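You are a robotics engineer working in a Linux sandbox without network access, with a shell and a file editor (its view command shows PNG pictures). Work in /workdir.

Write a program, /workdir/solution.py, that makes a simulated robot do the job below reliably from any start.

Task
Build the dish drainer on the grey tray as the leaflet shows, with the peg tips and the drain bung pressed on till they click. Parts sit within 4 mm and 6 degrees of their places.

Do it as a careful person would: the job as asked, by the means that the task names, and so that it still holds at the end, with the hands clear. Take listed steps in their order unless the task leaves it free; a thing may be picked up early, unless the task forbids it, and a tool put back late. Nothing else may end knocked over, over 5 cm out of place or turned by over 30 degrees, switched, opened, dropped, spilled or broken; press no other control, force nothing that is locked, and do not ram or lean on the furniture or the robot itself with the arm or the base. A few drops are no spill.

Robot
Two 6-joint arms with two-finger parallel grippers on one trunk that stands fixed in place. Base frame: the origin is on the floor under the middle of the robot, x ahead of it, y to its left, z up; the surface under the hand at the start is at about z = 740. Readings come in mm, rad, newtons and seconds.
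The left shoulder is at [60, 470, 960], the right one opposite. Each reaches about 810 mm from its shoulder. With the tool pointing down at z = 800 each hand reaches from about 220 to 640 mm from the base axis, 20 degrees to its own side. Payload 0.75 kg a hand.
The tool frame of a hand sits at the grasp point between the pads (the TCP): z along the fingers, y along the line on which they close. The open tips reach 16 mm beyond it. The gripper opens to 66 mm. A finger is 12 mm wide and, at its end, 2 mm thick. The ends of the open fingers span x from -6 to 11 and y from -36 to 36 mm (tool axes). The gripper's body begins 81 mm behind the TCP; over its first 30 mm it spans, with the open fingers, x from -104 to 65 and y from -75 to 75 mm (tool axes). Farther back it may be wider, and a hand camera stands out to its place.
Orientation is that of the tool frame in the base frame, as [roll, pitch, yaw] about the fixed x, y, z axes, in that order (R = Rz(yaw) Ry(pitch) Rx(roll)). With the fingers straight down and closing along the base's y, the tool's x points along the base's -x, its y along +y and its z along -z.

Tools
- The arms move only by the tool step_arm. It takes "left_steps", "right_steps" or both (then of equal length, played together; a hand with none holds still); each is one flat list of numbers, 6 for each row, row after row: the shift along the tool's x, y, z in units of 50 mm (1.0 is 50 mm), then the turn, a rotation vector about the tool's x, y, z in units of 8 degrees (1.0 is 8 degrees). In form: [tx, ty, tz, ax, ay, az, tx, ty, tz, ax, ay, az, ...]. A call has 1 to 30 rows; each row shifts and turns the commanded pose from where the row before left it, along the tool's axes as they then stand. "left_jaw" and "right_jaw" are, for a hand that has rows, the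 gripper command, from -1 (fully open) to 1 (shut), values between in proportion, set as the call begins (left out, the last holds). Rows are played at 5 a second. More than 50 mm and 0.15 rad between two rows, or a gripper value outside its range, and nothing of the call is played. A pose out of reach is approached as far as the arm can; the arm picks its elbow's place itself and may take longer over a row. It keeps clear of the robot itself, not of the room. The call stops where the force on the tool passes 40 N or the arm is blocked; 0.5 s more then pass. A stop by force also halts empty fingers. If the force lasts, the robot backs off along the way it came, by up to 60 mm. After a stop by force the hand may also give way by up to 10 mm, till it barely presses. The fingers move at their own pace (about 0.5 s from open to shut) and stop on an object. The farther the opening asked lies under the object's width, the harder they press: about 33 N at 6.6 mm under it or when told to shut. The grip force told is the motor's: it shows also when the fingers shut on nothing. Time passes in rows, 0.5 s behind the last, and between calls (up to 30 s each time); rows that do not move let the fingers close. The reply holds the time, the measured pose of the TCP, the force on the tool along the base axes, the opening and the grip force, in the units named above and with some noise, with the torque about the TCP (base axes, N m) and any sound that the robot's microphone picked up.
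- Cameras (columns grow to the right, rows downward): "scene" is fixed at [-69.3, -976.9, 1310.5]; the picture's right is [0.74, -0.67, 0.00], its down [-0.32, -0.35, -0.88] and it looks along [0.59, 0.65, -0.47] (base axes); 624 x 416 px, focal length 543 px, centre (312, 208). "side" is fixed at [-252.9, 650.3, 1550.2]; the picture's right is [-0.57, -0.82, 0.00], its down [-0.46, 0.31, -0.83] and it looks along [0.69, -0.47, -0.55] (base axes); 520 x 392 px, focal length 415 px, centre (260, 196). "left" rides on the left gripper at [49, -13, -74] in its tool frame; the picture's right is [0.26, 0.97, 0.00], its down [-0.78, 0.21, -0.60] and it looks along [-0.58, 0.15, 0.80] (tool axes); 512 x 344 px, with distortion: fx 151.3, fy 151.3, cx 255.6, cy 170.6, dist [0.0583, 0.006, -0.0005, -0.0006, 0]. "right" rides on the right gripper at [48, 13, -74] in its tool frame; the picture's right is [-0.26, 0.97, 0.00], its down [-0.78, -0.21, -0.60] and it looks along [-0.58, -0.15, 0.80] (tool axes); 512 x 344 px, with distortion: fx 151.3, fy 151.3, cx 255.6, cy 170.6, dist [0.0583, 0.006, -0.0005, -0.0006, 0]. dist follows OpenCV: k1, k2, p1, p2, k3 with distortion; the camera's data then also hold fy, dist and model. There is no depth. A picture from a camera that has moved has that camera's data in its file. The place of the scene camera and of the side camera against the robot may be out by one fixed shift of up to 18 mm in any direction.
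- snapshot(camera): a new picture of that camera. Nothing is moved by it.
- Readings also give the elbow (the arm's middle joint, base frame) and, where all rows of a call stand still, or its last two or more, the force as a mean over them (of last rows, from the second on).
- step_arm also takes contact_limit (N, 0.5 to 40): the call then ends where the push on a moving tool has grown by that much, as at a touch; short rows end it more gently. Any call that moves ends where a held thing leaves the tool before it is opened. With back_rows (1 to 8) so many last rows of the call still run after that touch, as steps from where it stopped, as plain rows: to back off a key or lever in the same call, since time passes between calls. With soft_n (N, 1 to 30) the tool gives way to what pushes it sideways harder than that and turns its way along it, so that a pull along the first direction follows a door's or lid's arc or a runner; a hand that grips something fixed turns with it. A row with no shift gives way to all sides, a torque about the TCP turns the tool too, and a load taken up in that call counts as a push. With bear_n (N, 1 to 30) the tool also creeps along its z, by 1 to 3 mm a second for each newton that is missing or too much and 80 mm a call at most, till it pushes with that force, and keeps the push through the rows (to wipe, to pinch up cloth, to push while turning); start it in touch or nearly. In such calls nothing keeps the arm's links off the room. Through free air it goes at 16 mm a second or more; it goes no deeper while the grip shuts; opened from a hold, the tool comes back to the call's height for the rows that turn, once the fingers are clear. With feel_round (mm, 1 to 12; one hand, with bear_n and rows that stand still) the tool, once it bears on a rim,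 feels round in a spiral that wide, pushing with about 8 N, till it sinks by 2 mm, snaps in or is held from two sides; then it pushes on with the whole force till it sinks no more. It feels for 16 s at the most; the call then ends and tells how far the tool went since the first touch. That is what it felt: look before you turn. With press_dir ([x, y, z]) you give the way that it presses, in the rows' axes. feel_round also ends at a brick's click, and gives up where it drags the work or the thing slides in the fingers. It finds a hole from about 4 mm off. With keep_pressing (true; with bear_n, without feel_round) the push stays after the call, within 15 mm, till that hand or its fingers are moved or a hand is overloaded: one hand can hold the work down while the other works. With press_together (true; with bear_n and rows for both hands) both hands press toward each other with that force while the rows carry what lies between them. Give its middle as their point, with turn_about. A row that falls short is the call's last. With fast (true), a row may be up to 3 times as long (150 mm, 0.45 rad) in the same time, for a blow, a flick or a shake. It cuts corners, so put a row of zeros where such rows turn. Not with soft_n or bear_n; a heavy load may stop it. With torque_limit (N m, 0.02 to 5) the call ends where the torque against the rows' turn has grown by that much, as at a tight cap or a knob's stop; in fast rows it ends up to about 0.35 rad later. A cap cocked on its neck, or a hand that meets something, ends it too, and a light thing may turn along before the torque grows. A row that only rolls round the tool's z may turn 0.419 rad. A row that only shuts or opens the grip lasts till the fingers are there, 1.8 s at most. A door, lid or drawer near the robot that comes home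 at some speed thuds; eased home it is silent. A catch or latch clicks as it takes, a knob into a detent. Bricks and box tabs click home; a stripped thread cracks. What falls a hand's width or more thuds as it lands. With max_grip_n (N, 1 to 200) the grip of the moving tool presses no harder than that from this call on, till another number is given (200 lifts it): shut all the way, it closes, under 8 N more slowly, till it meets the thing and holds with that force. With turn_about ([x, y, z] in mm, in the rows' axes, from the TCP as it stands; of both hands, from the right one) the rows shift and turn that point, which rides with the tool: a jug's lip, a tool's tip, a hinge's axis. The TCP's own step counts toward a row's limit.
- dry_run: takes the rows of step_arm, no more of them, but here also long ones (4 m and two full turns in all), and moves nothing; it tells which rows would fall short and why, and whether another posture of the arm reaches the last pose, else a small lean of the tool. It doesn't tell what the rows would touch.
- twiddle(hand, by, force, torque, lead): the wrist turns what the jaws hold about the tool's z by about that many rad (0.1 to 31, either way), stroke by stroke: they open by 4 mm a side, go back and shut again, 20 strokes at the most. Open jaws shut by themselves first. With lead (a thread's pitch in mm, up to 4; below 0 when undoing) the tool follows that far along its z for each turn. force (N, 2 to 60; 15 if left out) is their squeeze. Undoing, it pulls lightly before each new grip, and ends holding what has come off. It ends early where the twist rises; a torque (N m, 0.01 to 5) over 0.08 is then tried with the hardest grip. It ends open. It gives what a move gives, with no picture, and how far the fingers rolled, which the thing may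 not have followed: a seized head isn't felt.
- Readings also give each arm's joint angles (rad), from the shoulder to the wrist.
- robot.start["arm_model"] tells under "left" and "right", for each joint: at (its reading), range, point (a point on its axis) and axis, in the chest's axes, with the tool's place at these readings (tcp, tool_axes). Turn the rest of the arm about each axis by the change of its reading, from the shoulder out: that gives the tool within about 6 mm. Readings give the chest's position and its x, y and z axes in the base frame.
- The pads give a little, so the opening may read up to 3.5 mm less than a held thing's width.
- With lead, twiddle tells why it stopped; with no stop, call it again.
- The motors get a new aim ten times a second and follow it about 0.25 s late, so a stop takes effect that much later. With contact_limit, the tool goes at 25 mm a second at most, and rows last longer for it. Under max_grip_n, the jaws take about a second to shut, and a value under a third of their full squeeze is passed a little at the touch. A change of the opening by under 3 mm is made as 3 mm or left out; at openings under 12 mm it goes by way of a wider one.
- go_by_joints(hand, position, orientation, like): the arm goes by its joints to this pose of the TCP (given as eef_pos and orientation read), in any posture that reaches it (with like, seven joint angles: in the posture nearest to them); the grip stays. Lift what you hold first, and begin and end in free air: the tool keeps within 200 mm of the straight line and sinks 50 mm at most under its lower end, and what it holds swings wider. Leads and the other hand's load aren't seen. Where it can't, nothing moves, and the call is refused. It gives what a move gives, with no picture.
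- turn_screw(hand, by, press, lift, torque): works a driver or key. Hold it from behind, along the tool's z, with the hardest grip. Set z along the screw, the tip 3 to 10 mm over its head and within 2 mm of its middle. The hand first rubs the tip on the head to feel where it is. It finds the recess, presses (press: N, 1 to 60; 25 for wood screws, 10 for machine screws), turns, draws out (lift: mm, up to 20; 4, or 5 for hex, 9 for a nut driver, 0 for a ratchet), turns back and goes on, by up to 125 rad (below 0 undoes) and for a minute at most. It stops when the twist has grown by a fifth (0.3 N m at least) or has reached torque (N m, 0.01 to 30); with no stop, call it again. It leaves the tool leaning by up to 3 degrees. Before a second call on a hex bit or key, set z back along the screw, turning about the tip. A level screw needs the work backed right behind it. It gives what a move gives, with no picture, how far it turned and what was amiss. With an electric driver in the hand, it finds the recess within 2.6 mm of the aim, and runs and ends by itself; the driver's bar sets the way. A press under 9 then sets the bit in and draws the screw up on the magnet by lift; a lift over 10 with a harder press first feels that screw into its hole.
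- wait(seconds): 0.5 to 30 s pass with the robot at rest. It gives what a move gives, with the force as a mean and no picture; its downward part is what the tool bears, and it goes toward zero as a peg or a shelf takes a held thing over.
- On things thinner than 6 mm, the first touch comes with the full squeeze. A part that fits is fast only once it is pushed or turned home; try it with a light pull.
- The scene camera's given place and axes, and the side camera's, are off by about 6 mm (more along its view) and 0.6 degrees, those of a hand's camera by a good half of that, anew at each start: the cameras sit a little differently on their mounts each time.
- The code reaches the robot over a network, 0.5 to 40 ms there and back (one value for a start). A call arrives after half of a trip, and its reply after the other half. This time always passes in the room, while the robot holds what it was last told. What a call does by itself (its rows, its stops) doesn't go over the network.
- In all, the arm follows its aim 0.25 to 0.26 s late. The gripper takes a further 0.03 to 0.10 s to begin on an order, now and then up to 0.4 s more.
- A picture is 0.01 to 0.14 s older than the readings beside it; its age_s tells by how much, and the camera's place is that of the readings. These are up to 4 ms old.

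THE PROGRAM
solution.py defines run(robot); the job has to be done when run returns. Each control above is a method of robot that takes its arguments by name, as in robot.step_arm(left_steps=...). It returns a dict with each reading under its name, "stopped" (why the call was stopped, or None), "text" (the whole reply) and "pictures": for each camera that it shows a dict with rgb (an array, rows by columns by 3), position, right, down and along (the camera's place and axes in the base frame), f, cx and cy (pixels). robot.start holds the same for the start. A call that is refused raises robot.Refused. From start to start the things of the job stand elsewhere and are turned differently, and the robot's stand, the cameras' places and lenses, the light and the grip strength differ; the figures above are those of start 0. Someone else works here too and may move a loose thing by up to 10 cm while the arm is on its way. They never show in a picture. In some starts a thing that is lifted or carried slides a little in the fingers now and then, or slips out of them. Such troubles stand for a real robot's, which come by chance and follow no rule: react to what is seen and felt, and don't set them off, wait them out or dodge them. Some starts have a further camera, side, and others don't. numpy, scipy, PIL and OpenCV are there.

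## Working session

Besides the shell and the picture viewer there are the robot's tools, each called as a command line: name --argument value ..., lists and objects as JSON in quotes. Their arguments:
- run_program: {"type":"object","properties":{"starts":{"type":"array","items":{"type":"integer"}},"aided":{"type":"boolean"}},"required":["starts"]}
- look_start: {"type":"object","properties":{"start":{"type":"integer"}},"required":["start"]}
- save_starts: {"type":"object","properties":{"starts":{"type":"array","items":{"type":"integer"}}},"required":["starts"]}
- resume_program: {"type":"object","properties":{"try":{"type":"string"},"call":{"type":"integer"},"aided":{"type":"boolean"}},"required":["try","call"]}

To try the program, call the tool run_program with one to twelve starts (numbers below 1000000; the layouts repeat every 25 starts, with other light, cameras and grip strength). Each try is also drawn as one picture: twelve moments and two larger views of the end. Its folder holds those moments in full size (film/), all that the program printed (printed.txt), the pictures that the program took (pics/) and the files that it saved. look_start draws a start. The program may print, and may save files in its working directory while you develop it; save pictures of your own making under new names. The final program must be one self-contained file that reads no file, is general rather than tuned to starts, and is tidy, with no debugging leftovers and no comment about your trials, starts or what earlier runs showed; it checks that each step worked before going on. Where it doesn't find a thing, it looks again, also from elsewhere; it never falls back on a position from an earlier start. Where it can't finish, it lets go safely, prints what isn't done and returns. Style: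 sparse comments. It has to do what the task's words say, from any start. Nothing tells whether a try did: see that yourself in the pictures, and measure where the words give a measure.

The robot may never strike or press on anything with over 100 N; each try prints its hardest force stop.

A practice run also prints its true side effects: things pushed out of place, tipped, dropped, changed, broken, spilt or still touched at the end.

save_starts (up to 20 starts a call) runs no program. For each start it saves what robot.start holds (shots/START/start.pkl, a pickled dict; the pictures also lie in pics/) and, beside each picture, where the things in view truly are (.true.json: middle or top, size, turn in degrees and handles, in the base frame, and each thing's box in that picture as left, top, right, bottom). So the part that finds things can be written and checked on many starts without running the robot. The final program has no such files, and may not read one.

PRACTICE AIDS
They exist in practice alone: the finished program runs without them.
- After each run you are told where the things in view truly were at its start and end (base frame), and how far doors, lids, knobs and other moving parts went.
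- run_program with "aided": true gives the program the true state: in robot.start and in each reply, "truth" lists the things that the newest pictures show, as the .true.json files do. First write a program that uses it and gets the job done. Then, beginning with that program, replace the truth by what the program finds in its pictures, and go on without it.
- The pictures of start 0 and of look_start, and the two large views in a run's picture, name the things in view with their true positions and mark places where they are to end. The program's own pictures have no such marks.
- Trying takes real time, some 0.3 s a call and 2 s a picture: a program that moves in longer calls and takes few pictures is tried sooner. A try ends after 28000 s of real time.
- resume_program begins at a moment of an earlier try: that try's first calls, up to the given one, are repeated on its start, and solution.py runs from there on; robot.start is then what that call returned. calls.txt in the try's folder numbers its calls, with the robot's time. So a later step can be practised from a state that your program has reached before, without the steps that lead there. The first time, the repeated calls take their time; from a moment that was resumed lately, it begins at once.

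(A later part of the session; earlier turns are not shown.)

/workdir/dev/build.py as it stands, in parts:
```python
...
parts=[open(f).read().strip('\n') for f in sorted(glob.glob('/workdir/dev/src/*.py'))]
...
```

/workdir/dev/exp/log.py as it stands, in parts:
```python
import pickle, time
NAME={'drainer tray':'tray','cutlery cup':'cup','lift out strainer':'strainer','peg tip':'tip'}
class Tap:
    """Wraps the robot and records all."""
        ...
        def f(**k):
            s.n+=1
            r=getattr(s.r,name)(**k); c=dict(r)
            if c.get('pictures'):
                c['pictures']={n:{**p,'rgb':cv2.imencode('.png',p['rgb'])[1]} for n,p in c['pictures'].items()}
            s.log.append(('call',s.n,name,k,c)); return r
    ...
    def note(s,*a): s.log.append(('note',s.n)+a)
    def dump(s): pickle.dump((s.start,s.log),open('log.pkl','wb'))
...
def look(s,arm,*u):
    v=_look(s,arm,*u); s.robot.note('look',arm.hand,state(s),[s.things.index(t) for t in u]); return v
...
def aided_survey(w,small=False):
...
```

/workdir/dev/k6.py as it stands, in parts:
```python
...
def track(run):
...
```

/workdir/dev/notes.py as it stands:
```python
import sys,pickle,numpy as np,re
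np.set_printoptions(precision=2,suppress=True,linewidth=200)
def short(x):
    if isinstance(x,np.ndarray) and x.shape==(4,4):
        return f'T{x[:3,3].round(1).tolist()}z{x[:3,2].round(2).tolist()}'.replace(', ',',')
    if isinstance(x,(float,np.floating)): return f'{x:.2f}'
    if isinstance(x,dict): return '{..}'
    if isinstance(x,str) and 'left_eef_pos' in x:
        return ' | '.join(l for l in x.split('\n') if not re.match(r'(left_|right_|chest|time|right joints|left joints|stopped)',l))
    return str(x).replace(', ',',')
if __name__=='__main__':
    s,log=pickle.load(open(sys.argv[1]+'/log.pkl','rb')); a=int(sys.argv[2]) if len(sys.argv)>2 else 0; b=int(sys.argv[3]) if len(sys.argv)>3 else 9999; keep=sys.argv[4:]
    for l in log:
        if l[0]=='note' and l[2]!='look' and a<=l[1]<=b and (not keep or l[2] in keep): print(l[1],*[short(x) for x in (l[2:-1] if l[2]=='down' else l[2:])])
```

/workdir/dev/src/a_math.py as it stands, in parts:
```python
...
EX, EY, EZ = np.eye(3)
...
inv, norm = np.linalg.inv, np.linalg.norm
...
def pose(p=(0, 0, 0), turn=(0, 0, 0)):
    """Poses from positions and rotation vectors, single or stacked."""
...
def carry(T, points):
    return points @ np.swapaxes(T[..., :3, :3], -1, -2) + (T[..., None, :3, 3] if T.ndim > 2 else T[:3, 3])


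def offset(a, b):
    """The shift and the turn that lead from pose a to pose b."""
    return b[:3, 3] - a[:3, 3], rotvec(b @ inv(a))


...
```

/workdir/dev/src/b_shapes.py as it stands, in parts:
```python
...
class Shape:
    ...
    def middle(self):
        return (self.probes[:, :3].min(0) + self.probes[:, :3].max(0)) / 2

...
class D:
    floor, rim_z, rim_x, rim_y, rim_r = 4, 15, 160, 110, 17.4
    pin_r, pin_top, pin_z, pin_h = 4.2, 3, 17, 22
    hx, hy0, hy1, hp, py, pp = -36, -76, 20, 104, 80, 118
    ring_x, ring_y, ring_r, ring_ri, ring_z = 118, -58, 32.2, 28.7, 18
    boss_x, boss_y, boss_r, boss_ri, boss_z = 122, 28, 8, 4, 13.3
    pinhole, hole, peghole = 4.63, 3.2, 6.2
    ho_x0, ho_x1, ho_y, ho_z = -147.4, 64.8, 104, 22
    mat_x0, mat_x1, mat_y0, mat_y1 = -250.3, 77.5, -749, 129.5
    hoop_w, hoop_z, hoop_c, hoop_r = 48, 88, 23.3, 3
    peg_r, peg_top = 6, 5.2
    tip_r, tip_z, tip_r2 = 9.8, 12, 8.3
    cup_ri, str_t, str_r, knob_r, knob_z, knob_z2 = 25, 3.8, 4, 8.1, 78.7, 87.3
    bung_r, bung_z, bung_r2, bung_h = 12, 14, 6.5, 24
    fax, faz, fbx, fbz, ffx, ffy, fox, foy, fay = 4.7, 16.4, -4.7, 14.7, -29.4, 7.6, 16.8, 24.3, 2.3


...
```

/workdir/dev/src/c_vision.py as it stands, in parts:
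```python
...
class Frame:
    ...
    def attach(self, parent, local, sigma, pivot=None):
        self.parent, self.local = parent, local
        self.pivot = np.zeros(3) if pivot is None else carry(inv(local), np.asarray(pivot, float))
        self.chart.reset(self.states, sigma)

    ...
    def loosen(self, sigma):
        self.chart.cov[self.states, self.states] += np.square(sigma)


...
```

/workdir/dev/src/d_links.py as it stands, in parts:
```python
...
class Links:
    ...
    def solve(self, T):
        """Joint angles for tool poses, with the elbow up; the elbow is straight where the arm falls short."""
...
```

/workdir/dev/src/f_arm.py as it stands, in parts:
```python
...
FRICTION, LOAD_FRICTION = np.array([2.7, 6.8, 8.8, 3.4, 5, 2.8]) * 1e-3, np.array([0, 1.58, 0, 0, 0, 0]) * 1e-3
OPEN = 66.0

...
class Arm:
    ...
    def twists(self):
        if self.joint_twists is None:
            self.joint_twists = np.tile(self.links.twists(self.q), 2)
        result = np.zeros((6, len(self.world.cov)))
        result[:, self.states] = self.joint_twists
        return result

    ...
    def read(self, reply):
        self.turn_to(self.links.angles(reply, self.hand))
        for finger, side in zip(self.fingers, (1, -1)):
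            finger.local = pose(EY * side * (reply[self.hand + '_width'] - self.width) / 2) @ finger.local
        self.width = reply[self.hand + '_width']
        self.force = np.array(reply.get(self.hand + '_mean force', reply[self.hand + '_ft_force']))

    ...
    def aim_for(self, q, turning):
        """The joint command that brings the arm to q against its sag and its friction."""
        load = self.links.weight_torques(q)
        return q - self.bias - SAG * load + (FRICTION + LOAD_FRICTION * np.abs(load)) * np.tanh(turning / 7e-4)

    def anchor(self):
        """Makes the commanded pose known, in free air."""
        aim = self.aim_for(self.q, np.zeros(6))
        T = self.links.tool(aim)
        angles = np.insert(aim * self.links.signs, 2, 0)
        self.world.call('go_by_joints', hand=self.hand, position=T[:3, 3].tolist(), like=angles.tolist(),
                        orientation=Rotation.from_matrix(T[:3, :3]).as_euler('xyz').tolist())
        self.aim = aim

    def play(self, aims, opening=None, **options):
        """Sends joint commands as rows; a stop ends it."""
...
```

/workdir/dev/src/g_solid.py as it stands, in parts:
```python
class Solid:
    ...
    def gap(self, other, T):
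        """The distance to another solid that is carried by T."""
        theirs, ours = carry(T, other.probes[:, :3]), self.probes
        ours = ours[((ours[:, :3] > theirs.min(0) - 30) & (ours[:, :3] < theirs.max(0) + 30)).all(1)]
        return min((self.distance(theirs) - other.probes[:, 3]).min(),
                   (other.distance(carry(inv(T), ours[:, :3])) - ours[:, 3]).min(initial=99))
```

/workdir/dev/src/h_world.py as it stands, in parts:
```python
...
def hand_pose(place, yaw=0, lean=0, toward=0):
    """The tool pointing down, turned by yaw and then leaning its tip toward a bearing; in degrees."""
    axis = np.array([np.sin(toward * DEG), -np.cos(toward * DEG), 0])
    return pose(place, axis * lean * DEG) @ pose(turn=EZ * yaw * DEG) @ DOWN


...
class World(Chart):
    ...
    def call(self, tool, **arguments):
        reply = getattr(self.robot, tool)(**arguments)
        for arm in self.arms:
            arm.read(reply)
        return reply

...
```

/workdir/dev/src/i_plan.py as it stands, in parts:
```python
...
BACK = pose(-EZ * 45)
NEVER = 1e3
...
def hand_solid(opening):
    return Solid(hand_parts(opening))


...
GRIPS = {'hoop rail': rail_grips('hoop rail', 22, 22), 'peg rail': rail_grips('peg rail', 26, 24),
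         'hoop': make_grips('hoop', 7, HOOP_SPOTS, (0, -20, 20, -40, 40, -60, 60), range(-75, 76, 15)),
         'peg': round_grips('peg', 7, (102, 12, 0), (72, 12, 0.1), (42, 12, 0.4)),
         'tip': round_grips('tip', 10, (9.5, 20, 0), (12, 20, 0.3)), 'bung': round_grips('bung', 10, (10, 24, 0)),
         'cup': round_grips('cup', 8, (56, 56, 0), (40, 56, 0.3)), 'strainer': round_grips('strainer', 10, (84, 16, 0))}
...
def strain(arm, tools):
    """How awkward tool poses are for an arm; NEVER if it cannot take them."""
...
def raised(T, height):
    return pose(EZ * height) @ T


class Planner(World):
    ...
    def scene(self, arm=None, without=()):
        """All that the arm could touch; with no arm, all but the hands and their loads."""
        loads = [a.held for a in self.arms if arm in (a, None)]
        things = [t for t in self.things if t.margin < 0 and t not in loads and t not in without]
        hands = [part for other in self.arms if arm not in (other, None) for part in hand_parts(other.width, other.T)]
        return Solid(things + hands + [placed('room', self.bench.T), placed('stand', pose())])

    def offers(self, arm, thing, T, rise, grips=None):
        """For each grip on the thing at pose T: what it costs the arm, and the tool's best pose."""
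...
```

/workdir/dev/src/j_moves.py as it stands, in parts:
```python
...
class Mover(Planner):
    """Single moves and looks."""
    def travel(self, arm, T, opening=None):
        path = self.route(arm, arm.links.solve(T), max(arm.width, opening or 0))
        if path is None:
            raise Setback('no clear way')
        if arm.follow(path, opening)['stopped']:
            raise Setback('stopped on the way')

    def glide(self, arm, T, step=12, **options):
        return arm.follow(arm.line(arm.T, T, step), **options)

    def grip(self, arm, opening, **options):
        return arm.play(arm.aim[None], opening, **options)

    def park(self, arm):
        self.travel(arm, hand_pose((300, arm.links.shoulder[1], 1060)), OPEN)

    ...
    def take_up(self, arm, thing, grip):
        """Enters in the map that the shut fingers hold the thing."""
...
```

```bash
cd /workdir && python dev/k6.py
```

```text
0 55 [-2.86 -1.17  5.58] [-0.21  2.06  0.12 -0.07 -0.78  0.01] [ 0.13  9.73 -1.9   0.59 -5.79  1.89] [-0.13  0.07  0.15 -0.62 -4.41 -1.85]
0 80 [-2.52  0.31  1.39] [-0.71  0.26 -0.46 -0.25 -0.4  -0.02] [ 0.34  5.93  0.18 -2.92 -7.21  2.45] [-0.34  5.73 -1.75  2.79 -4.87 -2.3 ]
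0 108 [-10.11  -3.84   3.53] [-0.28 -0.08 -2.66  0.   -2.16  0.06] [  0.07   7.9    0.76  -0.09 -10.25   0.2 ] [-0.08  1.16 -1.92  0.09  0.63 -0.2 ]
0 131 [ 1.32 -0.48  2.82] [ 0.64  1.52  1.23 -0.05  0.45 -0.05] [-0.01  6.48  1.92  1.12  4.2  -6.82] [  0.06   3.5    1.82   4.3  -17.6    0.74]
0 156 [-5.72 -1.48  3.99] [-1.11  1.41 -0.74  0.13 -0.88 -0.01] [ -1.3    9.22   1.67   4.84  -2.17 -11.05] [  1.36   3.06  -0.02  19.7   -1.16 -16.99]
0 184 [-2.9   0.39  3.96] [-0.81  1.54  0.29 -0.13 -0.61 -0.05] [-1.89  8.19  2.    2.04 -4.12 -4.68] [  1.93   5.29  -0.09  24.62   1.34 -25.99]
0 226 [-1.49 -0.4   5.76] [-0.13  2.31  1.11  0.25 -0.49 -0.04] [-0.62  8.72 -0.31 10.62 -0.58 -6.19] [  0.59   5.62   1.86 -35.64  -0.11  35.91]
0 251 [0.95 1.35 2.37] [-0.43  1.55  1.28 -0.06  0.47  0.05] [0.32 6.84 0.06 0.24 4.95 0.64] [ -0.35  -0.83   6.34  -0.43 -17.32  -0.24]
0 279 [-1.64 -0.34  4.17] [-0.19  1.89  0.67 -0.19 -0.3  -0.05] [  0.23   7.33   4.34   1.44  -4.96 -10.5 ] [-0.23  1.38 -0.36  7.46 -5.33 -0.98]
5 55 [-2.23 -1.49  5.22] [ 0.11  2.03  0.27  0.1  -0.58 -0.01] [ 0.83  9.   -0.31 -1.78 -5.61  1.87] [-0.83  0.97 -1.86  1.65 -4.68 -1.67]
5 78 [-2.94 -2.59  5.3 ] [ 0.15  1.42 -0.54  0.04 -0.82 -0.01] [-0.42 10.4  -1.36  1.08  0.53 -3.26] [  0.41   1.59  -0.91  -1.25 -12.79   3.47]
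5 103 [-0.52 -0.38  5.06] [ 0.12  2.54  1.12  0.04 -0.12 -0.04] [ 0.59  5.56  3.71  0.36 -1.45  0.44] [-0.6   3.74 -5.58 -0.52 -8.26 -0.16]
5 128 [-1.89 -0.33  3.65] [-0.55  1.45  0.38 -0.15 -0.27  0.01] [-0.48  7.93  0.52 -4.21  0.97  3.33] [  0.5    1.56   3.34   7.19 -14.15  -6.85]
5 153 [-2.62 -0.73  5.58] [-0.52  2.15  0.61 -0.21 -0.28 -0.04] [-1.44  6.91  3.08 -3.95 -2.19 -0.39] [  1.45   3.54   0.81   8.64 -11.88  -4.97]
5 175 [-3.63  0.17  5.71] [-0.86  2.21  0.53 -0.25 -0.71 -0.09] [ -1.73   9.06   1.53  14.99  -2.89 -17.14] [  1.83   4.51   0.69  16.12  -0.68 -17.53]
15 54 [1.47 0.42 2.8 ] [ 0.06  1.49  1.15 -0.03  0.2   0.05] [ 0.57  9.4  -3.21 -1.07  6.36  1.35] [ -0.57   1.29   0.51   1.12 -17.23  -1.42]
15 79 [-3.64 -1.13  4.56] [-0.37  1.   -0.75 -0.19 -0.8   0.03] [ 0.92 10.   -1.24 -2.67 -4.6   2.99] [-0.93  3.07 -1.49  2.79 -8.67 -3.12]
15 104 [-4.19 -1.67  4.29] [ 0.16  1.25 -0.61 -0.03 -1.   -0.04] [ 0.07 10.07 -2.56 -0.77  1.49 -2.42] [ -0.07  -0.32   0.04   0.73 -11.49   2.5 ]
15 128 [-1.74 -0.03  5.25] [-0.45  2.31  1.13  0.08  0.07 -0.04] [-2.15  8.41  2.71  2.98 -1.09  1.36] [  2.11   2.65   0.47 -17.03  -9.8   15.36]
15 153 [-1.37 -0.24  3.12] [-0.24  1.34  0.55 -0.11  0.01  0.  ] [-2.22 10.25 -0.12  0.73 -1.24 -1.7 ] [  2.28   1.08   3.89   9.05 -13.    -9.27]
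15 179 [-0.35  1.83  5.71] [-0.76  2.5   1.31 -0.22 -0.35  0.01] [-1.92  7.03  2.82 -2.62 -1.49  0.61] [  1.93   0.7    1.11   2.5  -10.04   0.98]
15 216 [-3.54 -1.    6.36] [-0.27  2.01  0.24  0.12 -0.74  0.01] [-2.29 11.6   0.33  0.01 -4.27  3.23] [  2.29   3.78   0.2  -16.52   1.08  19.83]
15 241 [-0.17 -0.25  1.39] [ 0.11  0.79  0.44 -0.03  0.08 -0.04] [-0.08  2.78  5.25 -0.01 -2.58 -1.84] [ 0.08  4.41  0.15  0.28 -9.96  1.45]
0 0 3.3,0.0(3.3) 5.8,-0.6(13.3) 3.2,-0.0(6.5) 12.2,-17.8(5.5) 3.3,-1.3(6.7) 29.7,0.0(6.5)
0 1 5.8,0.0(3.1) 6.5,-1.7(11.0) 4.4,-0.2(6.9) 23.7,-7.7(6.5) 25.3,-2.2(5.9) 29.7,0.0(6.5)
5 0 3.9,0.0(2.2) 6.9,0.8(12.9) 3.4,-3.9(4.3) 13.1,16.0(3.8) 2.0,8.4(5.6) 70.6,0.0(4.9)
5 1 5.7,0.0(2.1) 7.2,-1.3(10.6) 5.6,-4.1(4.7) -11.2,24.0(4.2) 20.8,5.4(4.2) 70.6,0.0(4.9)
15 0 2.7,0.0(3.4) 5.8,-0.6(13.7) 3.2,-1.5(9.7) 8.6,-12.5(4.5) 3.3,-3.1(6.0) 42.9,0.0(4.7)
15 1 4.1,0.0(3.1) 6.2,-1.9(11.3) 4.0,-1.6(9.9) 3.3,-8.1(4.8) 21.5,-2.4(6.0) 42.9,0.0(4.7)
```

```bash
cd /workdir && cat dev/exp/id1.py dev/k5.py dev/k4.py; python - <<'E'
import sys; sys.path.insert(0,'dev')
from k6 import *
for st in (0,15):
  for a in track(f'runs/007_start{st}'):
    if a.note[0]=='near' and a.n<130: 
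        print(st,a.n,'move',((a.path[-1]-a.path[0])*1e3).round(0),'lag',((a.aim-a.q)*1e3).round(1),a.note[1][:3])
E
```

```text
import pickle
def run(robot):
    log=[]; L={h:Links(robot.start,h) for h in ('left','right')}; cmd={}
    def rec(tag,r): log.append((tag,{h:cmd[h].copy() for h in cmd},{k:v for k,v in r.items() if k!='pictures'}))
    def rows(h,qs):
        out=[]; T=L[h].tool(cmd[h])
        for q in qs:
            N=L[h].tool(q); d=inv(T)@N; out+=list(d[:3,3]/50)+list(rotvec(d)/(8*DEG)); T=N
        cmd[h]=q; return [float(v) for v in out]
    def step(tag,dq,n=1,still=0):
        a={h+'_steps':rows(h,[cmd[h]+dq*min(1,(i+1)/n) for i in range(n+still)]) for h in cmd}
        rec(tag,robot.step_arm(**a))
    def wait(t): rec(('wait',t),robot.wait(seconds=t))
    DOWN=pose(turn=EY*np.pi)
    print(robot.dry_run(right_steps=[0.2,0,0,0,0,0])['text'])
    print(robot.dry_run(right_steps=[-20,0,0,0,0,0])['text'])
    for k,(p,turn) in enumerate([((330,-380,960),(0,0,0)),((480,-150,930),(0,-.3,0)),((560,-180,900),(.3,-.7,1.))]):
        for h,s in (('left',-1),('right',1)):
            T=pose(np.array(p)*[1,s,1],np.array(turn)*[s,1,s])@DOWN
            if h=='left' and k: T[1,3]+=200
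            r=robot.go_by_joints(hand=h,position=[float(v) for v in T[:3,3]],orientation=[float(v) for v in Rotation.from_matrix(T[:3,:3]).as_euler('xyz')])
            cmd[h]=L[h].solve(T); rec(('gbj',h),r)
            if k==0: print(r['text'][:300])
        for t in (1,3,12): wait(t)
        S=np.array([1,-1,1,1,-1,1.])
        for a in (.005,.012,.025,.06):
            for s in (1,-1):
                step(('step',a*s),S*a*s,1 if a<.05 else 2); step('still',S*0); wait(2); wait(8)
        for s in (1,-1,1,-1):
            step(('ramp',s),S*.12*s,6,2)
        for s in (1,1,1,-1,-1,-1):
            step(('creep',s),S*.01*s,1,1)
        wait(15)
    pickle.dump(({k:v for k,v in robot.start.items() if k!='pictures'},log),open('log.pkl','wb'))
from k2 import *
np.set_printoptions(precision=2,formatter={'float':lambda v:f'{v:6.2f}'})
S=np.array([1,-1,1,1,-1,1.])
def grav(L,q):
    F=L.chain(q)[:,:3,3]; tw=L.twists(q)
    pts=[((F[1]+F[2])/2,.8,2),((F[2]+F[4])/2,1.0,4),(F[4]*.6+F[6]*.4,1.0,6)]
    return np.array([sum(-m*9.81e-3*(tw[:3,i]+np.cross(tw[3:,i],c))[2] for c,m,n in pts if i<n) for i in range(6)])
for h in ('right','left'):
  O=[data(st,h) for st in (0,1,2,3,5,9)]; L=O[0][0]; o=O[0][1]; seg=np.cumsum([x[0]==('gbj',h) for x in o])
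  for k in (1,2,3):
    up=[i for i,x in enumerate(o) if seg[i]==k and x[0] in(('ramp',1),('step',.06))]; dn=[i for i,x in enumerate(o) if seg[i]==k and x[0] in(('ramp',-1),('step',-.06))]
    E=np.array([[x[2]-x[3] for x in oo] for _,oo in O])*1e3
    U,Dn=E[:,up].mean(1),E[:,dn].mean(1)
    print(h,k,'G',grav(L,o[up[0]][3]*.5+o[dn[0]][3]*.5),'sag',((U+Dn)/2).mean(0),'w',((U-Dn)/2*S).mean(0),'sd w',((U-Dn)/2).std(0)[:3],'sd sag',((U+Dn)/2).std(0)[:3])
s=pickle.load(open('shots/0/start.pkl','rb')); print({k:v for k,v in s['pictures']['left'].items() if k!='rgb'})
for st in range(4):
  s=pickle.load(open(f'shots/{st}/start.pkl','rb')); p=s['pictures']['right']
  print((inv(read_pose(s,'right'))@from_axes(p['position'],p['right'],p['down'],p['along']))[:3].ravel()*np.tile([100,100,100,1],3))
from k2 import *
S=np.array([1,-1,1,1,-1,1.])
O=[data(st,'right') for st in (0,1,2,3,5,9)]
for i,x in enumerate(O[0][1]):
    if 100<i<146 and (x[0][0] in('step','ramp','creep','gbj') or x[0]=='still'):
        E=np.array([o[i][2]-o[i][3] for L,o in O])*1e3
        print(f'{str(x[0]):18s}','j1',E[:,0],'j4',E[:,3],'j6',E[:,5])
0 48 move [ -1. -45.  -2.   2.  14.  -1.] lag [ -1.1 -51.4  -1.2   3.1   2.6  -2.1] [-2.0, -1.3, 20.0]
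0 49 move [  2.  22. -17.  -3. -13.   4.] lag [  0.4 -28.9 -10.7   1.3  -7.1   1.9] [0.9, 0.2, 22.0]
0 50 move [  0. -22.  17.   3.  14.   1.] lag [  0.3 -50.6   0.9   3.1   1.9   1.5] [-1.8, -1.0, 20.9]
0 73 move [  4. -48.   9. -13. -11.  10.] lag [  5.3 -40.9  -7.2  -1.9   4.3   8.1] [-1.4, -2.7, 20.4]
0 74 move [  0.  43. -17.   6.   5.   0.] lag [  1.9  -3.8 -14.3   3.2   1.2   4.9] [-1.2, -0.7, 20.2]
0 75 move [ -4. -43.   1.  -1.   4.  -0.] lag [ -1.7 -46.2 -10.6   3.7   1.7  -3.5] [-0.6, -0.7, 21.0]
0 101 move [ -1. -18. -11.  -1.  17.  -2.] lag [ -4.1 -23.6 -14.7  -2.5   6.1  -4.5] [-0.2, 1.1, 23.0]
0 102 move [  0.  22.  15.  -1. -14.   0.] lag [-3.7 -5.4 -6.6 -1.3  3.  -3. ] [-0.5, 0.4, 19.2]
0 103 move [ -0. -48. -15.   5.  14.   1.] lag [ -1.7 -53.8 -18.7   0.4   6.    1.7] [-1.7, -0.6, 19.9]
0 126 move [  3. -42. -10.  -6.   8.   6.] lag [  3.8 -43.2  -9.   -6.    1.    3.9] [-0.2, -0.3, 21.4]
15 48 move [  1. -45.  -2.  -3.  15.   2.] lag [  3.1 -45.5  -2.9  -3.    0.8   6. ] [-2.6, -1.3, 21.5]
15 49 move [ -2.  45. -15.   0. -15.  -0.] lag [  1.   -5.6 -15.6  -1.   -2.2   5.9] [-0.3, -0.4, 19.7]
15 72 move [  1. -41.   8.  -5.  12.   3.] lag [  7.8 -41.5   5.3  -3.9   0.7   6.2] [0.6, -1.6, 21.7]
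15 73 move [ -0.  37.   1.  -1. -12.  -0.] lag [ 4.4 -6.3  4.6 -1.4 -1.8 -1.6] [0.9, -0.5, 20.5]
15 74 move [ -0. -37. -13.   6.  16.  -6.] lag [  3.5 -43.7  -7.7   3.1  10.4   2.7] [0.3, -0.4, 20.6]
15 97 move [  1. -39. -24.   6.  22.  -3.] lag [  4.3 -57.3  -7.5   2.1   3.4  -3.3] [0.5, -0.9, 19.5]
15 98 move [ -0.   2.  18.   0. -14.  -3.] lag [  2.6 -53.2   8.6   1.3  -0.7  -2.1] [1.9, 0.6, 19.8]
15 99 move [-2. -4. -1. -3. 14.  4.] lag [  0.8 -56.2   7.2  -0.5   2.9  -1. ] [-0.4, -0.3, 19.9]
15 122 move [  3. -41.   0.   6.  14.  -5.] lag [  2.3 -46.    5.9   0.4  -1.2  -4.2] [-0.7, -1.3, 20.0]
15 123 move [ -3.   4.   2. -12. -15.  11.] lag [  0.3 -41.6   8.7 -14.9 -12.1  14.4] [-0.3, -0.3, 20.4]
```

```bash
cd /workdir && python - <<'E'
import sys; sys.path.insert(0,'dev')
from k6 import *
from notes import short
for st in (0,5,15):
  t=track(f'runs/007_start{st}')
  for i,a in enumerate(t):
    if 'bear_n' in a.k:
        print(st,a.n,a.r['stopped'],short(a.r['text']),a.r['time']-t[i-1].r['time'])
        for b in t[i-1:i+4]: print('    ',b.n,'move',((b.path[-1]-b.path[0])*1e3).round(0),'lag',((b.aim-b.q)*1e3).round(0),b.F)
E
python dev/notes.py runs/007_start0 120 300 feel released handover taken lifted | cut -c1-200;  python dev/notes.py runs/007_start5 100 300 near down feel released grasp error| cut -c1-150 | tail -42
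```

```text
0 82 stopped in row 3 (right hand): it sank and bears again, or is held from two sides; the commanded pose is now the measured one the right tool went since the first touch: [-8.2, 0.7, -16.8] 13.799999999999983
     80 move [  0.  12.  -2.  -0. -12.   0.] lag [  1.  49.   4.  -3. -22.   3.] [-8.62 -4.79 31.82]
     82 move [0. 0. 0. 0. 0. 0.] lag [-0. -0.  0.  0. -0. -0.] [-0.35 -1.81 10.28]
     84 move [ 10. -33.  -2.  -0.  -6.   4.] lag [  7. -28.  -2.  -1.  -4.   3.] [ 4.1  1.9 -3.6]
     85 move [0. 0. 0. 0. 0. 0.] lag [  3. -24.  -1.  -1.  -3.  -1.] [ 3.12  1.41 -3.61]
     86 move [  10. -134.  -13.    3.  115.    3.] lag [ -1. -20.  -8.   2.   2.  -3.] [-0.4  0.2 -3.6]
0 158 None the right tool went since the first touch: [3.3, -12.0, -0.5] 10.699999999999989
     156 move [  0.  12.   2.  25.  -3. -28.] lag [ -9.  50.   6. -18. -22. -11.] [-8.71 -0.25 25.18]
     158 move [0. 0. 0. 0. 0. 0.] lag [-0. -0.  0.  2. -0. -2.] [-0.75  0.77 11.14]
     160 move [ -8. -71. -26. -83.  26. 111.] lag [-14. -33. -28.  13.  17.  -3.] [ 2.   1.4 -3.9]
     161 move [0. 0. 0. 0. 0. 0.] lag [-14. -30. -28.  12.  16.  -6.] [ 2.51  1.26 -3.93]
     162 move [ -60. -181.   58. -182.  102.  180.] lag [-14. -29. -13.  18.  10.  -4.] [ 6.2  3.8 -1.5]
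0 186 stopped in row 3 (right hand): it sank and bears again, or is held from two sides; the commanded pose is now the measured one the right tool went since the first touch: [-3.2, 4.7, -11.8] 8.800000000000011
     184 move [  0.  13.   2.  27.  -3. -31.] lag [-13.  50.  10. -15. -20. -18.] [-8.84  1.29 26.78]
     186 move [0. 0. 0. 0. 0. 0.] lag [-0.  0. -0. -1.  0.  1.] [-0.5   1.21 11.39]
     188 move [ 42. -32. -49. -94.  -2. 141.] lag [  2.  -9. -10.   3.  -2. -10.] [-0.6 -0.2 -4.5]
     189 move [0. 0. 0. 0. 0. 0.] lag [  2.  -8.  -8.   3.  -2. -13.] [-0.11 -0.12 -3.73]
     190 move [ -23. -168.   16. -211.   90.  241.] lag [ -6.  -8.  -1. -15.  11.   5.] [ 6.4  3.8 -2.8]
0 253 stopped in row 3 (right hand): it sank and bears again, or is held from two sides; the commanded pose is now the measured one the right tool went since the first touch: [0.6, 3.2, -25.7] 16.0
     251 move [ -0.   6.   6.  -0. -12.   0.] lag [ 1. 32. 13. -0.  9. -0.] [ 6.4   3.74 19.14]
     253 move [0. 0. 0. 0. 0. 0.] lag [-0. -0.  0.  0. -0. -0.] [ 0.05 -0.3  10.25]
     255 move [  6.  13. -72. -10.  14.  11.] lag [  5.   9.   3.  -3. -12.   3.] [-4.9 -3.4 -0.1]
     256 move [0. 0. 0. 0. 0. 0.] lag [  5.   9.   5.  -3. -14.   1.] [-7.84 -4.78 -0.32]
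     257 move [   6. -119.  -28.   -5.   93.    8.] lag [  4. -32.   7.  -1.  -4.  -1.] [ 4.8  2.6 -2.9]
15 243 None the right tool went since the first touch: [2.7, -2.4, -5.5] 17.099999999999966
     241 move [  0.   7.   5.   0. -13.  -0.] lag [ 1. 27. 31. -4. -3. -0.] [ 4.5   2.38 19.57]
     243 move [0. 0. 0. 0. 0. 0.] lag [-0.  0. -1.  0.  1. -0.] [ 0.19  0.17 10.73]
     245 move [-12. -16. -85.  15.  50.  -9.] lag [  2. -16. -26.  16. -10.  -0.] [-7.6 -2.9 -1.4]
     246 move [0. 0. 0. 0. 0. 0.] lag [  2. -15. -27.  15.  -5.   1.] [2.68 1.15 0.89]
     247 move [-20. -93. -87.   0. 154.  -9.] lag [  2. -48. -22.  11.  -8.   5.] [-0.1  0.  -2.9]
121 lifted hoop 4.50 0.53 T[4.2,-30.4,92.1]z[-0.24,0.34,-0.91]
136 released hoop [2.9,5.6,-1.7,-2.8,4.0,-14.6] 0.50
144 lifted hoop 4.50 0.52 T[17.1,-57.5,70.2]z[-0.2,0.66,-0.73]
158 feel [2.6,-1.2,17.8,11.8,2.1,-13.0] None the right tool went since the first touch: [3.3, -12.0, -0.5]
163 released hoop [-3.6,-4.2,30.1,-1.1,17.1,-20.5] 0
172 lifted hoop 4.50 0.66 T[-1.6,-56.8,76.5]z[-0.2,0.65,-0.73]
186 feel [-3.6,15.2,5.2,-2.6,12.1,1.1] stopped in row 3 (right hand): it sank and bears again,or is held from two sides; the commanded pose is now the measured one the right tool went since the first 
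191 released hoop [-4.7,32.5,23.0,3.6,19.9,-2.4] 0
202 lifted hoop 4.50 0.64 T[-27.0,0.2,91.7]z[0.5,0.0,-0.86]
210 handover 0.53 0.48 [-0.7,0.2,1.1,-0.3,-2.4,-0.5] 
214 taken 4.50 0.60 T[50.1,1.3,82.7]z[-0.71,-0.01,-0.7]
231 released hoop [3.1,0.4,-2.4,-33.9,-9.4,-11.5] 0.53
239 lifted peg 10.50 0.69 T[27.5,1.7,107.0]z[-0.26,-0.01,-0.96]
253 feel [10.0,8.2,-9.7,3.6,-16.3,-3.1] stopped in row 3 (right hand): it sank and bears again,or is held from two sides; the commanded pose is now the measured one the right tool went since the first
258 released peg [27.9,17.2,13.7,23.9,-58.0,-11.0] 0
267 lifted peg 10.70 0.66 T[53.7,2.3,94.3]z[-0.51,-0.02,-0.86]
284 released peg [2.1,2.3,-4.1,23.4,-9.9,-14.8] 0.64
102 down -5 [-1.8,-0.8,0.2,-3.5,7.1,-0.5] [-9.4,-3.6,11.5] None
103 down -10 [1.1,0.1,-0.2,0.2,-2.3,-0.5] [-10.0,-4.0,16.6] None
108 released peg rail [0.8,-1.2,-0.6,6.7,-12.9,1.3] 0.84
114 grasp hoop [0.9,0.4,-0.2,-0.8,-3.4,0.5] 4.40 [-0.3,2.0,0.1,-34.5,-13.9,-22.7]
120 near [0.4,1.2,20.6,5.0,0.2,1.7] [0.4,1.6,20.8,3.0,0.9,4.1] [0.7,1.3,4.5]
121 near [-1.1,-1.9,20.7,-6.6,6.2,-0.4] [-1.1,-1.9,20.7,-6.6,6.2,-0.4] [6.3,5.6,-2.3]
122 near [0.7,-0.7,20.8,-0.5,-1.1,-3.9] [0.7,-0.7,20.8,-0.5,-1.1,-3.9] [3.6,3.3,-0.4]
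123 near [-1.0,-0.9,21.5,-3.3,4.5,2.4] [-1.0,-0.9,21.5,-3.3,4.5,2.4] [-0.3,-0.2,-5.0]
124 down 13 [0.8,1.8,17.4,9.4,-4.6,1.3] [0.9,0.7,7.4] None
125 down 7 [0.4,0.1,7.5,1.0,1.8,1.4] [2.4,1.1,3.0] None
126 down 0 [0.4,0.1,-0.2,0.3,2.0,1.4] [1.9,1.4,2.8] None
127 down -5 [0.8,0.9,-2.6,4.5,-1.0,2.0] [0.9,1.4,6.9] None
128 down -10 [2.0,2.9,-3.3,12.1,-7.3,3.0] [-1.0,1.0,10.6] None
133 released hoop [3.0,2.1,-3.3,28.6,1.0,-20.4] 0.48
139 grasp hoop [0.3,-1.2,-1.1,-3.1,-0.9,-0.5] 4.40 [0.3,1.9,-0.5,-27.3,1.9,-24.7]
145 near [1.0,1.6,21.0,4.5,-5.5,2.1] [1.4,1.7,21.2,3.6,-6.1,3.1] [-0.3,-0.4,2.8]
146 near [-0.4,-0.6,20.9,-4.9,1.3,5.1] [-0.4,-0.6,20.9,-4.9,1.3,5.1] [-1.3,-0.5,-5.5]
147 near [0.7,0.8,21.3,1.9,-1.1,-0.4] [0.7,0.8,21.3,1.9,-1.1,-0.4] [5.3,3.8,-0.2]
148 near [0.6,-0.5,21.8,-2.2,-2.9,1.1] [0.6,-0.5,21.8,-2.2,-2.9,1.1] [3.8,3.9,-3.5]
149 down 13 [0.6,-0.5,12.8,-0.8,-3.5,2.1] [2.1,1.1,2.8] None
150 down 7 [0.6,-0.4,7.1,-0.6,-3.3,1.4] [1.9,1.3,2.6] None
151 down 0 [0.7,-0.4,-0.7,-0.6,-3.3,1.3] [1.8,1.2,2.9] None
152 down -5 [1.7,1.0,-2.9,2.8,-7.1,3.1] [0.7,0.8,5.6] None
153 down -10 [2.7,3.4,-3.7,10.2,-11.3,1.9] [-2.0,0.1,11.2] None
158 released hoop [1.9,5.6,-3.1,16.5,-11.3,7.2] 0
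164 grasp hoop [-0.4,-0.2,0.4,0.4,-0.3,-0.9] 4.40 [-1.3,2.3,1.8,-34.5,5.2,-25.1]
170 near [-0.2,-0.0,20.0,-0.6,0.4,0.9] [0.1,-0.1,20.8,-1.1,-0.6,2.0] [0.2,1.3,2.4]
171 down 13 [1.4,2.0,16.2,7.0,-9.3,5.7] [-0.0,0.4,6.7] None
172 down 7 [0.6,6.1,14.7,15.3,-15.7,12.2] [-2.4,0.9,11.9] None
173 down 0 [1.7,8.0,9.9,16.2,-24.9,19.7] [-4.0,0.7,13.5] None
174 down -5 [2.6,8.2,5.6,16.2,-28.7,21.4] [-2.4,0.9,13.0] None
175 down -10 [2.5,9.5,4.4,18.3,-30.6,23.6] [-6.1,1.0,18.7] None
180 released hoop [1.7,10.8,5.4,18.8,-31.6,28.3] 0
184 error Traceback (most recent call last):
  File "solution.py",line 1406,in run
    fetch(w,t,p); arm=p.arm
    ~~~~~^^^^^^^
  File "solution.py",line 1354,in fetch
    if t.match<.4: raise Setback('moved')
                   ^^^^^^^^^^^^^^^^^^^^^^
<run_path>.Setback: moved
```

```bash
cd /workdir
python - <<'E'
p='/workdir/dev/src/b_shapes.py'; s=open(p).read()
s=s.replace("floor, rim_z, rim_x, rim_y, rim_r = 4,","floor, rim_z, rim_x, rim_y, rim_r = 5,"); open(p,'w').write(s)
p='/workdir/dev/src/f_arm.py'; s=open(p).read()
s=s.replace("OPEN = 66.0","GIVE = np.array([6, 4, 4.4, 40, 25, 60]) * 1e-3\nOPEN = 66.0")
s=s.replace('''    def anchor(self):''','''    def push_for(self, force, at):
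        """What to add to the joint command for the arm to press with that force at that point."""
        return GIVE * (self.links.twists(self.q).T @ np.r_[force, np.cross(at, force)]) * 1e-3

    def anchor(self):''')
open(p,'w').write(s)
E
cat > dev/exp/e2.py <<'E'
def f1(v): return np.round(np.asarray(v,float),1).tolist()
def err(a,b):
    s,t=offset(a,b); return f1(np.r_[s,t*1e3])
def noise(w):
    arm=w.right; T=hand_pose((470,-230,960),10,15,20); w.travel(arm,T); lo=arm.links.solve(T); hi=arm.links.solve(raised(T,8))
    up=arm.aim_for(hi,hi-lo); dn=lambda s: arm.aim_for(hi+(lo-hi)*s,lo-hi)
    def gbj(aim):
        X=arm.links.tool(aim); w.call('go_by_joints',hand='right',position=X[:3,3].tolist(),orientation=Rotation.from_matrix(X[:3,:3]).as_euler('xyz').tolist()); arm.aim=aim
    for m in 'ABCDEF':
        for i in range(8):
            if m=='A': r=arm.play(np.array([up,up,dn(.3),dn(.7),dn(1),dn(1)]))
            if m=='B': gbj(up); gbj(dn(1))
            if m=='C': r=arm.play(np.array([up,up]+[dn(s) for s in np.linspace(0,1,17)]))
            if m=='D': arm.play(np.array([up,up])); r=arm.play(np.array([dn(.3),dn(.7),dn(1),dn(1)]),contact_limit=25)
            if m=='E':
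                arm.play(np.array([up,up,dn(.3),dn(.7),dn(1),dn(1)])); e0=err(T,arm.T)
                r=arm.play(np.array([arm.aim]),bear_n=3,press_dir=(arm.T[:3,:3].T@-EZ).tolist()); w.robot.note('bear',e0,err(T,arm.T),r['stopped'],r['text']); gbj(up)
                if i==3: break
                continue
            if m=='F':
                if i==0: arm.play(np.array([up,up,dn(.3),dn(.7),dn(1),dn(1)]))
                arm.play(np.array([dn(1+.004*(i+1))]))
            w.robot.note('noise',m,err(T,arm.T))
def closeups(w,t):
    arm=w.right; c=middle(t); n=0
    for lean in (0,35,60):
        b=np.degrees(np.arctan2(*(c-arm.links.shoulder)[1::-1])); k=0
        for d in (0,50,-50,25,-25,80,-80,120,-120):
            T=hand_pose(c,b+d,lean,b+d)@pose((-18,0,-22-(t.kind in('cup','strainer'))*45))
            if strain(arm,T)<NEVER and w.scene(arm).gap(hand_solid(OPEN),T)>5:
                try: w.travel(arm,T,OPEN)
                except Setback: continue
                w.look(arm); w.robot.note('closeup',t.kind,w.things.index(t)); k+=1
                if k==2: break
def fetch(w,t,p):
    arm=p.arm; rel=inv(t.T)@p.tool
    w.travel(arm,t.T@rel@BACK,p.grip.opening); t.loosen([2,2,.3,.005,.005,.002]); w.look(arm,t)
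    w.glide(arm,t.T@rel); w.look(arm); e=err(t.T@rel,arm.T)
    w.grip(arm,0); w.take_up(arm,t,p.grip); wd=arm.width; w.look(arm,t)
    w.glide(arm,raised(arm.T,32),8); t.loosen([.5,.2,.5,.01,.02,.01]); w.look(arm,t)
    w.robot.note('lifted',t.kind,e,wd,arm.width,t.match,t.local)
def show(w,t):
    w.travel(w.right,hand_pose((400,-10,1000),90,60,90))
    for lean,dz in ((75,-25),(45,0)):
        T=hand_pose(middle(t)+[0,0,dz],-90,lean,-90)@pose((-15,0,-45)); 
        if strain(w.left,T)<NEVER: w.travel(w.left,T); w.look(w.left); w.robot.note('shown',t.kind)
    w.park(w.left)
def palm(w):
    for yaw in (0,60,120,-60,-120):
        w.travel(w.right,hand_pose((400,-100,930),yaw),OPEN)
        for p,lean in (((400,10,1000),75),((430,30,1050),60)):
            T=hand_pose(p,-90,lean,-90)@pose((0,0,-40))
            if strain(w.left,T)<NEVER and w.scene(w.left).gap(hand_solid(OPEN),T)>5:
                w.travel(w.left,T); w.look(w.left); w.robot.note('palm',yaw)
        w.travel(w.left,hand_pose((380,130,1050),-90,50,-90))
    w.park(w.left)
def press(w,t,parent,seat,travel):
    arm=w.right
    g=copy.copy(arm.grip); g.T=inv(t.local); c,tools=w.offers(arm,t,parent.T@seat,travel+10,[g]); seat=inv(parent.T)@tools[0]@t.local
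    tool=lambda h: raised(parent.T@seat,h)@inv(t.local)
    miss=lambda: err(parent.T@seat,t.T)
    w.travel(arm,tool(travel+16)); t.loosen([.3,.2,.3,.01,.02,.01]); w.look(arm,t); w.robot.note('hover',t.kind,miss(),t.match)
    for i in range(5):
        hi,lo=arm.links.solve(tool(travel+10)),arm.links.solve(tool(travel+2.5))
        arm.play(np.array([arm.aim_for(hi,hi-lo)]*2+[arm.aim_for(hi+(lo-hi)*s,lo-hi) for s in (.3,.7,1,1)]))
        if i==0: w.look(arm)
        w.robot.note('near',miss())
        if norm(miss()[:2])<.7: break
    for i,F in enumerate((0,0,4,8,12,16,20,25,30,30)):
        h=miss()[2]-3; q=arm.links.solve(tool(h)); aim=arm.aim_for(q,lo-hi)+arm.push_for(-EZ*F,t.T[:3,3])
        r=arm.play(np.array([(aim+arm.aim)/2,aim,aim,aim])); w.robot.note('push',F,miss(),f1(arm.force),arm.width,r['stopped'],r['text'])
        if F in (4,16): w.look(arm,t)
        if r['stopped'] or 'click' in r['text']: break
    arm.play(np.array([arm.aim_for(arm.q,np.zeros(6))]*2)); w.look(arm,t); w.robot.note('relaxed',miss(),t.match)
    w.grip(arm,arm.grip.opening); arm.held=None
    t.attach(parent,inv(parent.T)@t.T,[1,1,2,.02,.02,.02],carry(inv(parent.T)@t.T,np.zeros(3))); w.glide(arm,arm.T@BACK); w.look(arm,t); w.robot.note('released',t.kind,miss(),t.match)
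    arm.anchor(); print(t.kind,miss()[:3],end=' ')
    closeups(w,t)
def run(robot):
    tap=Tap(robot); w=Mover(tap)
    def attempt(f,*a):
        try: f(*a)
        except Exception as e:
            import traceback; tap.note('error',traceback.format_exc()); print('ERR',repr(e))
    aided_survey(w,True); attempt(noise,w); attempt(palm,w)
    tip=min(w.parts('tip'),key=lambda t:t.T[1,3]); bung=w.parts('bung')[0]; peg=w.parts('peg')[0]
    for t in (tip,bung,w.parts('strainer')[0],w.parts('cup')[0]): attempt(closeups,w,t)
    def job(t,parent,seat,travel):
        c,tools=w.offers(w.right,t,t.T,30); c2,_=w.offers(w.right,t,parent.T@seat,30); i=np.argmin(c+c2)
        fetch(w,t,SimpleNamespace(arm=w.right,tool=tools[i],grip=GRIPS[t.kind][i])); attempt(show,w,t); press(w,t,parent,seat,travel)
    attempt(job,tip,peg,pose(EZ*106),12); attempt(job,bung,w.tray,pose((D.boss_x,D.boss_y,5)),9)
    tap.dump()
E
python dev/build.py dev/exp/log.py dev/exp/e2.py && python -c "import solution"
```

```text
(no output)
```

run_program --starts '[0,14,15,12]' --aided true

```text
start 0: the program ran to its end; ended at 515 s after 246 calls; force stops 0; side effects: none; picture: runs/008_start0/film.png
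truly, at the start (base frame, mm): drainer tray middle [470.0, -260.0, 761.0], turned -90.0 degrees; hoop rail middle [470.0, -465.0, 761.0], turned 0.0 degrees; hoop rail middle [470.0, -521.0, 761.0], turned 0.0 degrees; peg rail middle [470.0, -579.0, 762.0], turned 0.0 degrees; plate hoop middle [556.0, 135.0, 800.0], turned -90.0 degrees; plate hoop middle [556.0, 101.0, 800.0], turned -90.0 degrees; plate hoop middle [556.0, 67.0, 800.0], turned -90.0 degrees; plate hoop middle [556.0, 33.0, 800.0], turned -90.0 degrees; plate hoop middle [556.0, -1.0, 800.0], turned -90.0 degrees; plate hoop middle [556.0, -35.0, 800.0], turned -90.0 degrees; glass peg middle [430.0, 115.0, 813.0], turned -90.0 degrees; glass peg middle [430.0, 50.0, 813.0], turned -90.0 degrees; glass peg middle [430.0, -15.0, 813.0], turned -90.0 degrees; cutlery cup middle [625.0, -664.0, 786.0], turned 60.0 degrees; lift out strainer middle [482.0, -671.0, 795.0], turned 29.0 degrees; peg tip middle [384.0, -56.0, 759.0], turned -99.0 degrees
truly, at the end (base frame, mm): drainer tray middle [518.0, -226.0, 761.0], turned -90.0 degrees; hoop rail middle [470.0, -465.0, 761.0], turned 0.0 degrees; hoop rail middle [470.0, -521.0, 761.0], turned 0.0 degrees; peg rail middle [470.0, -579.0, 762.0], turned 0.0 degrees; plate hoop middle [556.0, 135.0, 800.0], turned -90.0 degrees; plate hoop middle [556.0, 101.0, 800.0], turned -90.0 degrees; plate hoop middle [556.0, 67.0, 800.0], turned -90.0 degrees; plate hoop middle [556.0, 33.0, 800.0], turned -90.0 degrees; plate hoop middle [556.0, -1.0, 800.0], turned -90.0 degrees; plate hoop middle [556.0, -35.0, 800.0], turned -90.0 degrees; glass peg middle [430.0, 115.0, 813.0], turned -90.0 degrees; glass peg middle [430.0, 50.0, 813.0], turned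 -90.0 degrees; glass peg middle [430.0, -15.0, 813.0], turned -90.0 degrees; cutlery cup middle [625.0, -664.0, 786.0], turned 60.0 degrees; lift out strainer middle [482.0, -671.0, 795.0], turned 29.0 degrees; peg tip middle [384.0, -56.0, 759.0], turned -99.0 degrees
ERR Setback('stopped on the way')
bung [-8.0, -2.1, 11.5]

start 14: the program ran to its end; ended at 486 s after 225 calls; force stops 0; side effects: none; picture: runs/008_start14/film.png
truly, at the start (base frame, mm): drainer tray middle [454.0, -264.0, 761.0], turned -89.0 degrees; hoop rail middle [457.0, -469.0, 761.0], turned 1.0 degrees; hoop rail middle [457.0, -525.0, 761.0], turned 1.0 degrees; peg rail middle [458.0, -582.0, 762.0], turned 1.0 degrees; plate hoop middle [535.0, 132.0, 800.0], turned -89.0 degrees; plate hoop middle [536.0, 98.0, 800.0], turned -89.0 degrees; plate hoop middle [536.0, 64.0, 800.0], turned -89.0 degrees; plate hoop middle [537.0, 30.0, 800.0], turned -89.0 degrees; plate hoop middle [537.0, -4.0, 800.0], turned -89.0 degrees; plate hoop middle [538.0, -38.0, 800.0], turned -89.0 degrees; glass peg middle [410.0, 111.0, 813.0], turned -89.0 degrees; glass peg middle [411.0, 46.0, 813.0], turned -89.0 degrees; glass peg middle [411.0, -19.0, 813.0], turned -89.0 degrees; cutlery cup middle [559.0, -657.0, 786.0], turned -89.0 degrees; lift out strainer middle [459.0, -658.0, 795.0], turned -89.0 degrees; peg tip middle [359.0, -36.0, 759.0], turned 170.0 degrees
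truly, at the end (base frame, mm): drainer tray middle [454.0, -264.0, 761.0], turned -89.0 degrees; hoop rail middle [457.0, -469.0, 761.0], turned 1.0 degrees; hoop rail middle [457.0, -524.0, 761.0], turned 1.0 degrees; peg rail middle [458.0, -582.0, 762.0], turned 1.0 degrees; plate hoop middle [535.0, 132.0, 800.0], turned -89.0 degrees; plate hoop middle [536.0, 98.0, 800.0], turned -89.0 degrees; plate hoop middle [536.0, 64.0, 800.0], turned -89.0 degrees; plate hoop middle [537.0, 30.0, 800.0], turned -89.0 degrees; plate hoop middle [537.0, -4.0, 800.0], turned -89.0 degrees; plate hoop middle [538.0, -38.0, 800.0], turned -89.0 degrees; glass peg middle [410.0, 111.0, 813.0], turned -89.0 degrees; glass peg middle [410.0, 46.0, 813.0], turned -89.0 degrees; glass peg middle [414.0, -15.0, 813.0], turned -79.0 degrees; cutlery cup middle [559.0, -657.0, 786.0], turned -89.0 degrees; lift out strainer middle [407.0, -634.0, 795.0], turned -91.0 degrees; peg tip middle [416.0, -11.0, 869.0], turned 154.0 degrees
tip [-10.8, -13.0, -63.9] ERR Setback('no clear way')

start 15: the program ran to its end; ended at 574 s after 271 calls; force stops 1, the hardest at 45 N; side effects: none; picture: runs/008_start15/film.png
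truly, at the start (base frame, mm): drainer tray middle [454.0, -310.0, 761.0], turned -90.0 degrees; hoop rail middle [454.0, -515.0, 761.0], turned 0.0 degrees; hoop rail middle [454.0, -571.0, 761.0], turned 0.0 degrees; peg rail middle [454.0, -629.0, 762.0], turned 0.0 degrees; plate hoop middle [539.0, 85.0, 800.0], turned -90.0 degrees; plate hoop middle [539.0, 51.0, 800.0], turned -90.0 degrees; plate hoop middle [539.0, 17.0, 800.0], turned -90.0 degrees; plate hoop middle [539.0, -17.0, 800.0], turned -90.0 degrees; plate hoop middle [539.0, -51.0, 800.0], turned -90.0 degrees; plate hoop middle [539.0, -85.0, 800.0], turned -90.0 degrees; glass peg middle [413.0, 65.0, 813.0], turned -90.0 degrees; glass peg middle [413.0, 0.0, 813.0], turned -90.0 degrees; glass peg middle [413.0, -65.0, 813.0], turned -90.0 degrees; cutlery cup middle [588.0, -702.0, 786.0], turned -3.0 degrees; lift out strainer middle [454.0, -705.0, 795.0], turned -90.0 degrees; peg tip middle [350.0, -36.0, 759.0], turned 137.0 degrees
truly, at the end (base frame, mm): drainer tray middle [459.0, -308.0, 761.0], turned -90.0 degrees; hoop rail middle [454.0, -515.0, 761.0], turned 0.0 degrees; hoop rail middle [454.0, -571.0, 761.0], turned 0.0 degrees; peg rail middle [454.0, -629.0, 762.0], turned 0.0 degrees; plate hoop middle [539.0, 85.0, 800.0], turned -90.0 degrees; plate hoop middle [539.0, 51.0, 800.0], turned -90.0 degrees; plate hoop middle [539.0, 17.0, 800.0], turned -90.0 degrees; plate hoop middle [540.0, -17.0, 800.0], turned -90.0 degrees; plate hoop middle [540.0, -51.0, 800.0], turned -90.0 degrees; plate hoop middle [540.0, -85.0, 800.0], turned -90.0 degrees; glass peg middle [413.0, 65.0, 813.0], turned -90.0 degrees; glass peg middle [414.0, 0.0, 813.0], turned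 -90.0 degrees; glass peg middle [410.0, -69.0, 813.0], turned -79.0 degrees; cutlery cup middle [588.0, -702.0, 786.0], turned -3.0 degrees; lift out strainer middle [454.0, -705.0, 795.0], turned -90.0 degrees; peg tip middle [350.0, -36.0, 759.0], turned 137.0 degrees
tip [-12.2, -10.3, -59.1] bung [3.8, 1.3, 35.1]

start 12: the program ran to its end; ended at 608 s after 285 calls; force stops 1, the hardest at 41 N; side effects: none; picture: runs/008_start12/film.png
truly, at the start (base frame, mm): drainer tray middle [417.0, -267.0, 761.0], turned -90.0 degrees; hoop rail middle [417.0, -472.0, 761.0], turned 0.0 degrees; hoop rail middle [417.0, -528.0, 761.0], turned 0.0 degrees; peg rail middle [417.0, -586.0, 762.0], turned 0.0 degrees; plate hoop middle [503.0, 128.0, 800.0], turned -90.0 degrees; plate hoop middle [503.0, 94.0, 800.0], turned -90.0 degrees; plate hoop middle [503.0, 60.0, 800.0], turned -90.0 degrees; plate hoop middle [503.0, 26.0, 800.0], turned -90.0 degrees; plate hoop middle [503.0, -8.0, 800.0], turned -90.0 degrees; plate hoop middle [503.0, -42.0, 800.0], turned -90.0 degrees; glass peg middle [377.0, 108.0, 813.0], turned -90.0 degrees; glass peg middle [377.0, 43.0, 813.0], turned -90.0 degrees; glass peg middle [377.0, -22.0, 813.0], turned -90.0 degrees; cutlery cup middle [517.0, -662.0, 786.0], turned -90.0 degrees; lift out strainer middle [269.0, -357.0, 795.0], turned 2.0 degrees; peg tip middle [265.0, -69.0, 759.0], turned -53.0 degrees
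truly, at the end (base frame, mm): drainer tray middle [420.0, -267.0, 761.0], turned -89.0 degrees; hoop rail middle [417.0, -472.0, 761.0], turned 0.0 degrees; hoop rail middle [417.0, -528.0, 761.0], turned 0.0 degrees; peg rail middle [417.0, -586.0, 762.0], turned 0.0 degrees; plate hoop middle [503.0, 128.0, 800.0], turned -90.0 degrees; plate hoop middle [503.0, 94.0, 800.0], turned -90.0 degrees; plate hoop middle [503.0, 60.0, 800.0], turned -90.0 degrees; plate hoop middle [503.0, 26.0, 800.0], turned -90.0 degrees; plate hoop middle [503.0, -8.0, 800.0], turned -90.0 degrees; plate hoop middle [503.0, -42.0, 800.0], turned -90.0 degrees; glass peg middle [377.0, 108.0, 813.0], turned -90.0 degrees; glass peg middle [377.0, 43.0, 813.0], turned -90.0 degrees; glass peg middle [380.0, -19.0, 813.0], turned -79.0 degrees; cutlery cup middle [426.0, -655.0, 786.0], turned -88.0 degrees; lift out strainer middle [269.0, -356.0, 795.0], turned 2.0 degrees; peg tip middle [385.0, -14.0, 869.0], turned -99.0 degrees
tip [-8.6, -14.2, -49.0] bung [15.6, 2.0, 18.4]
```

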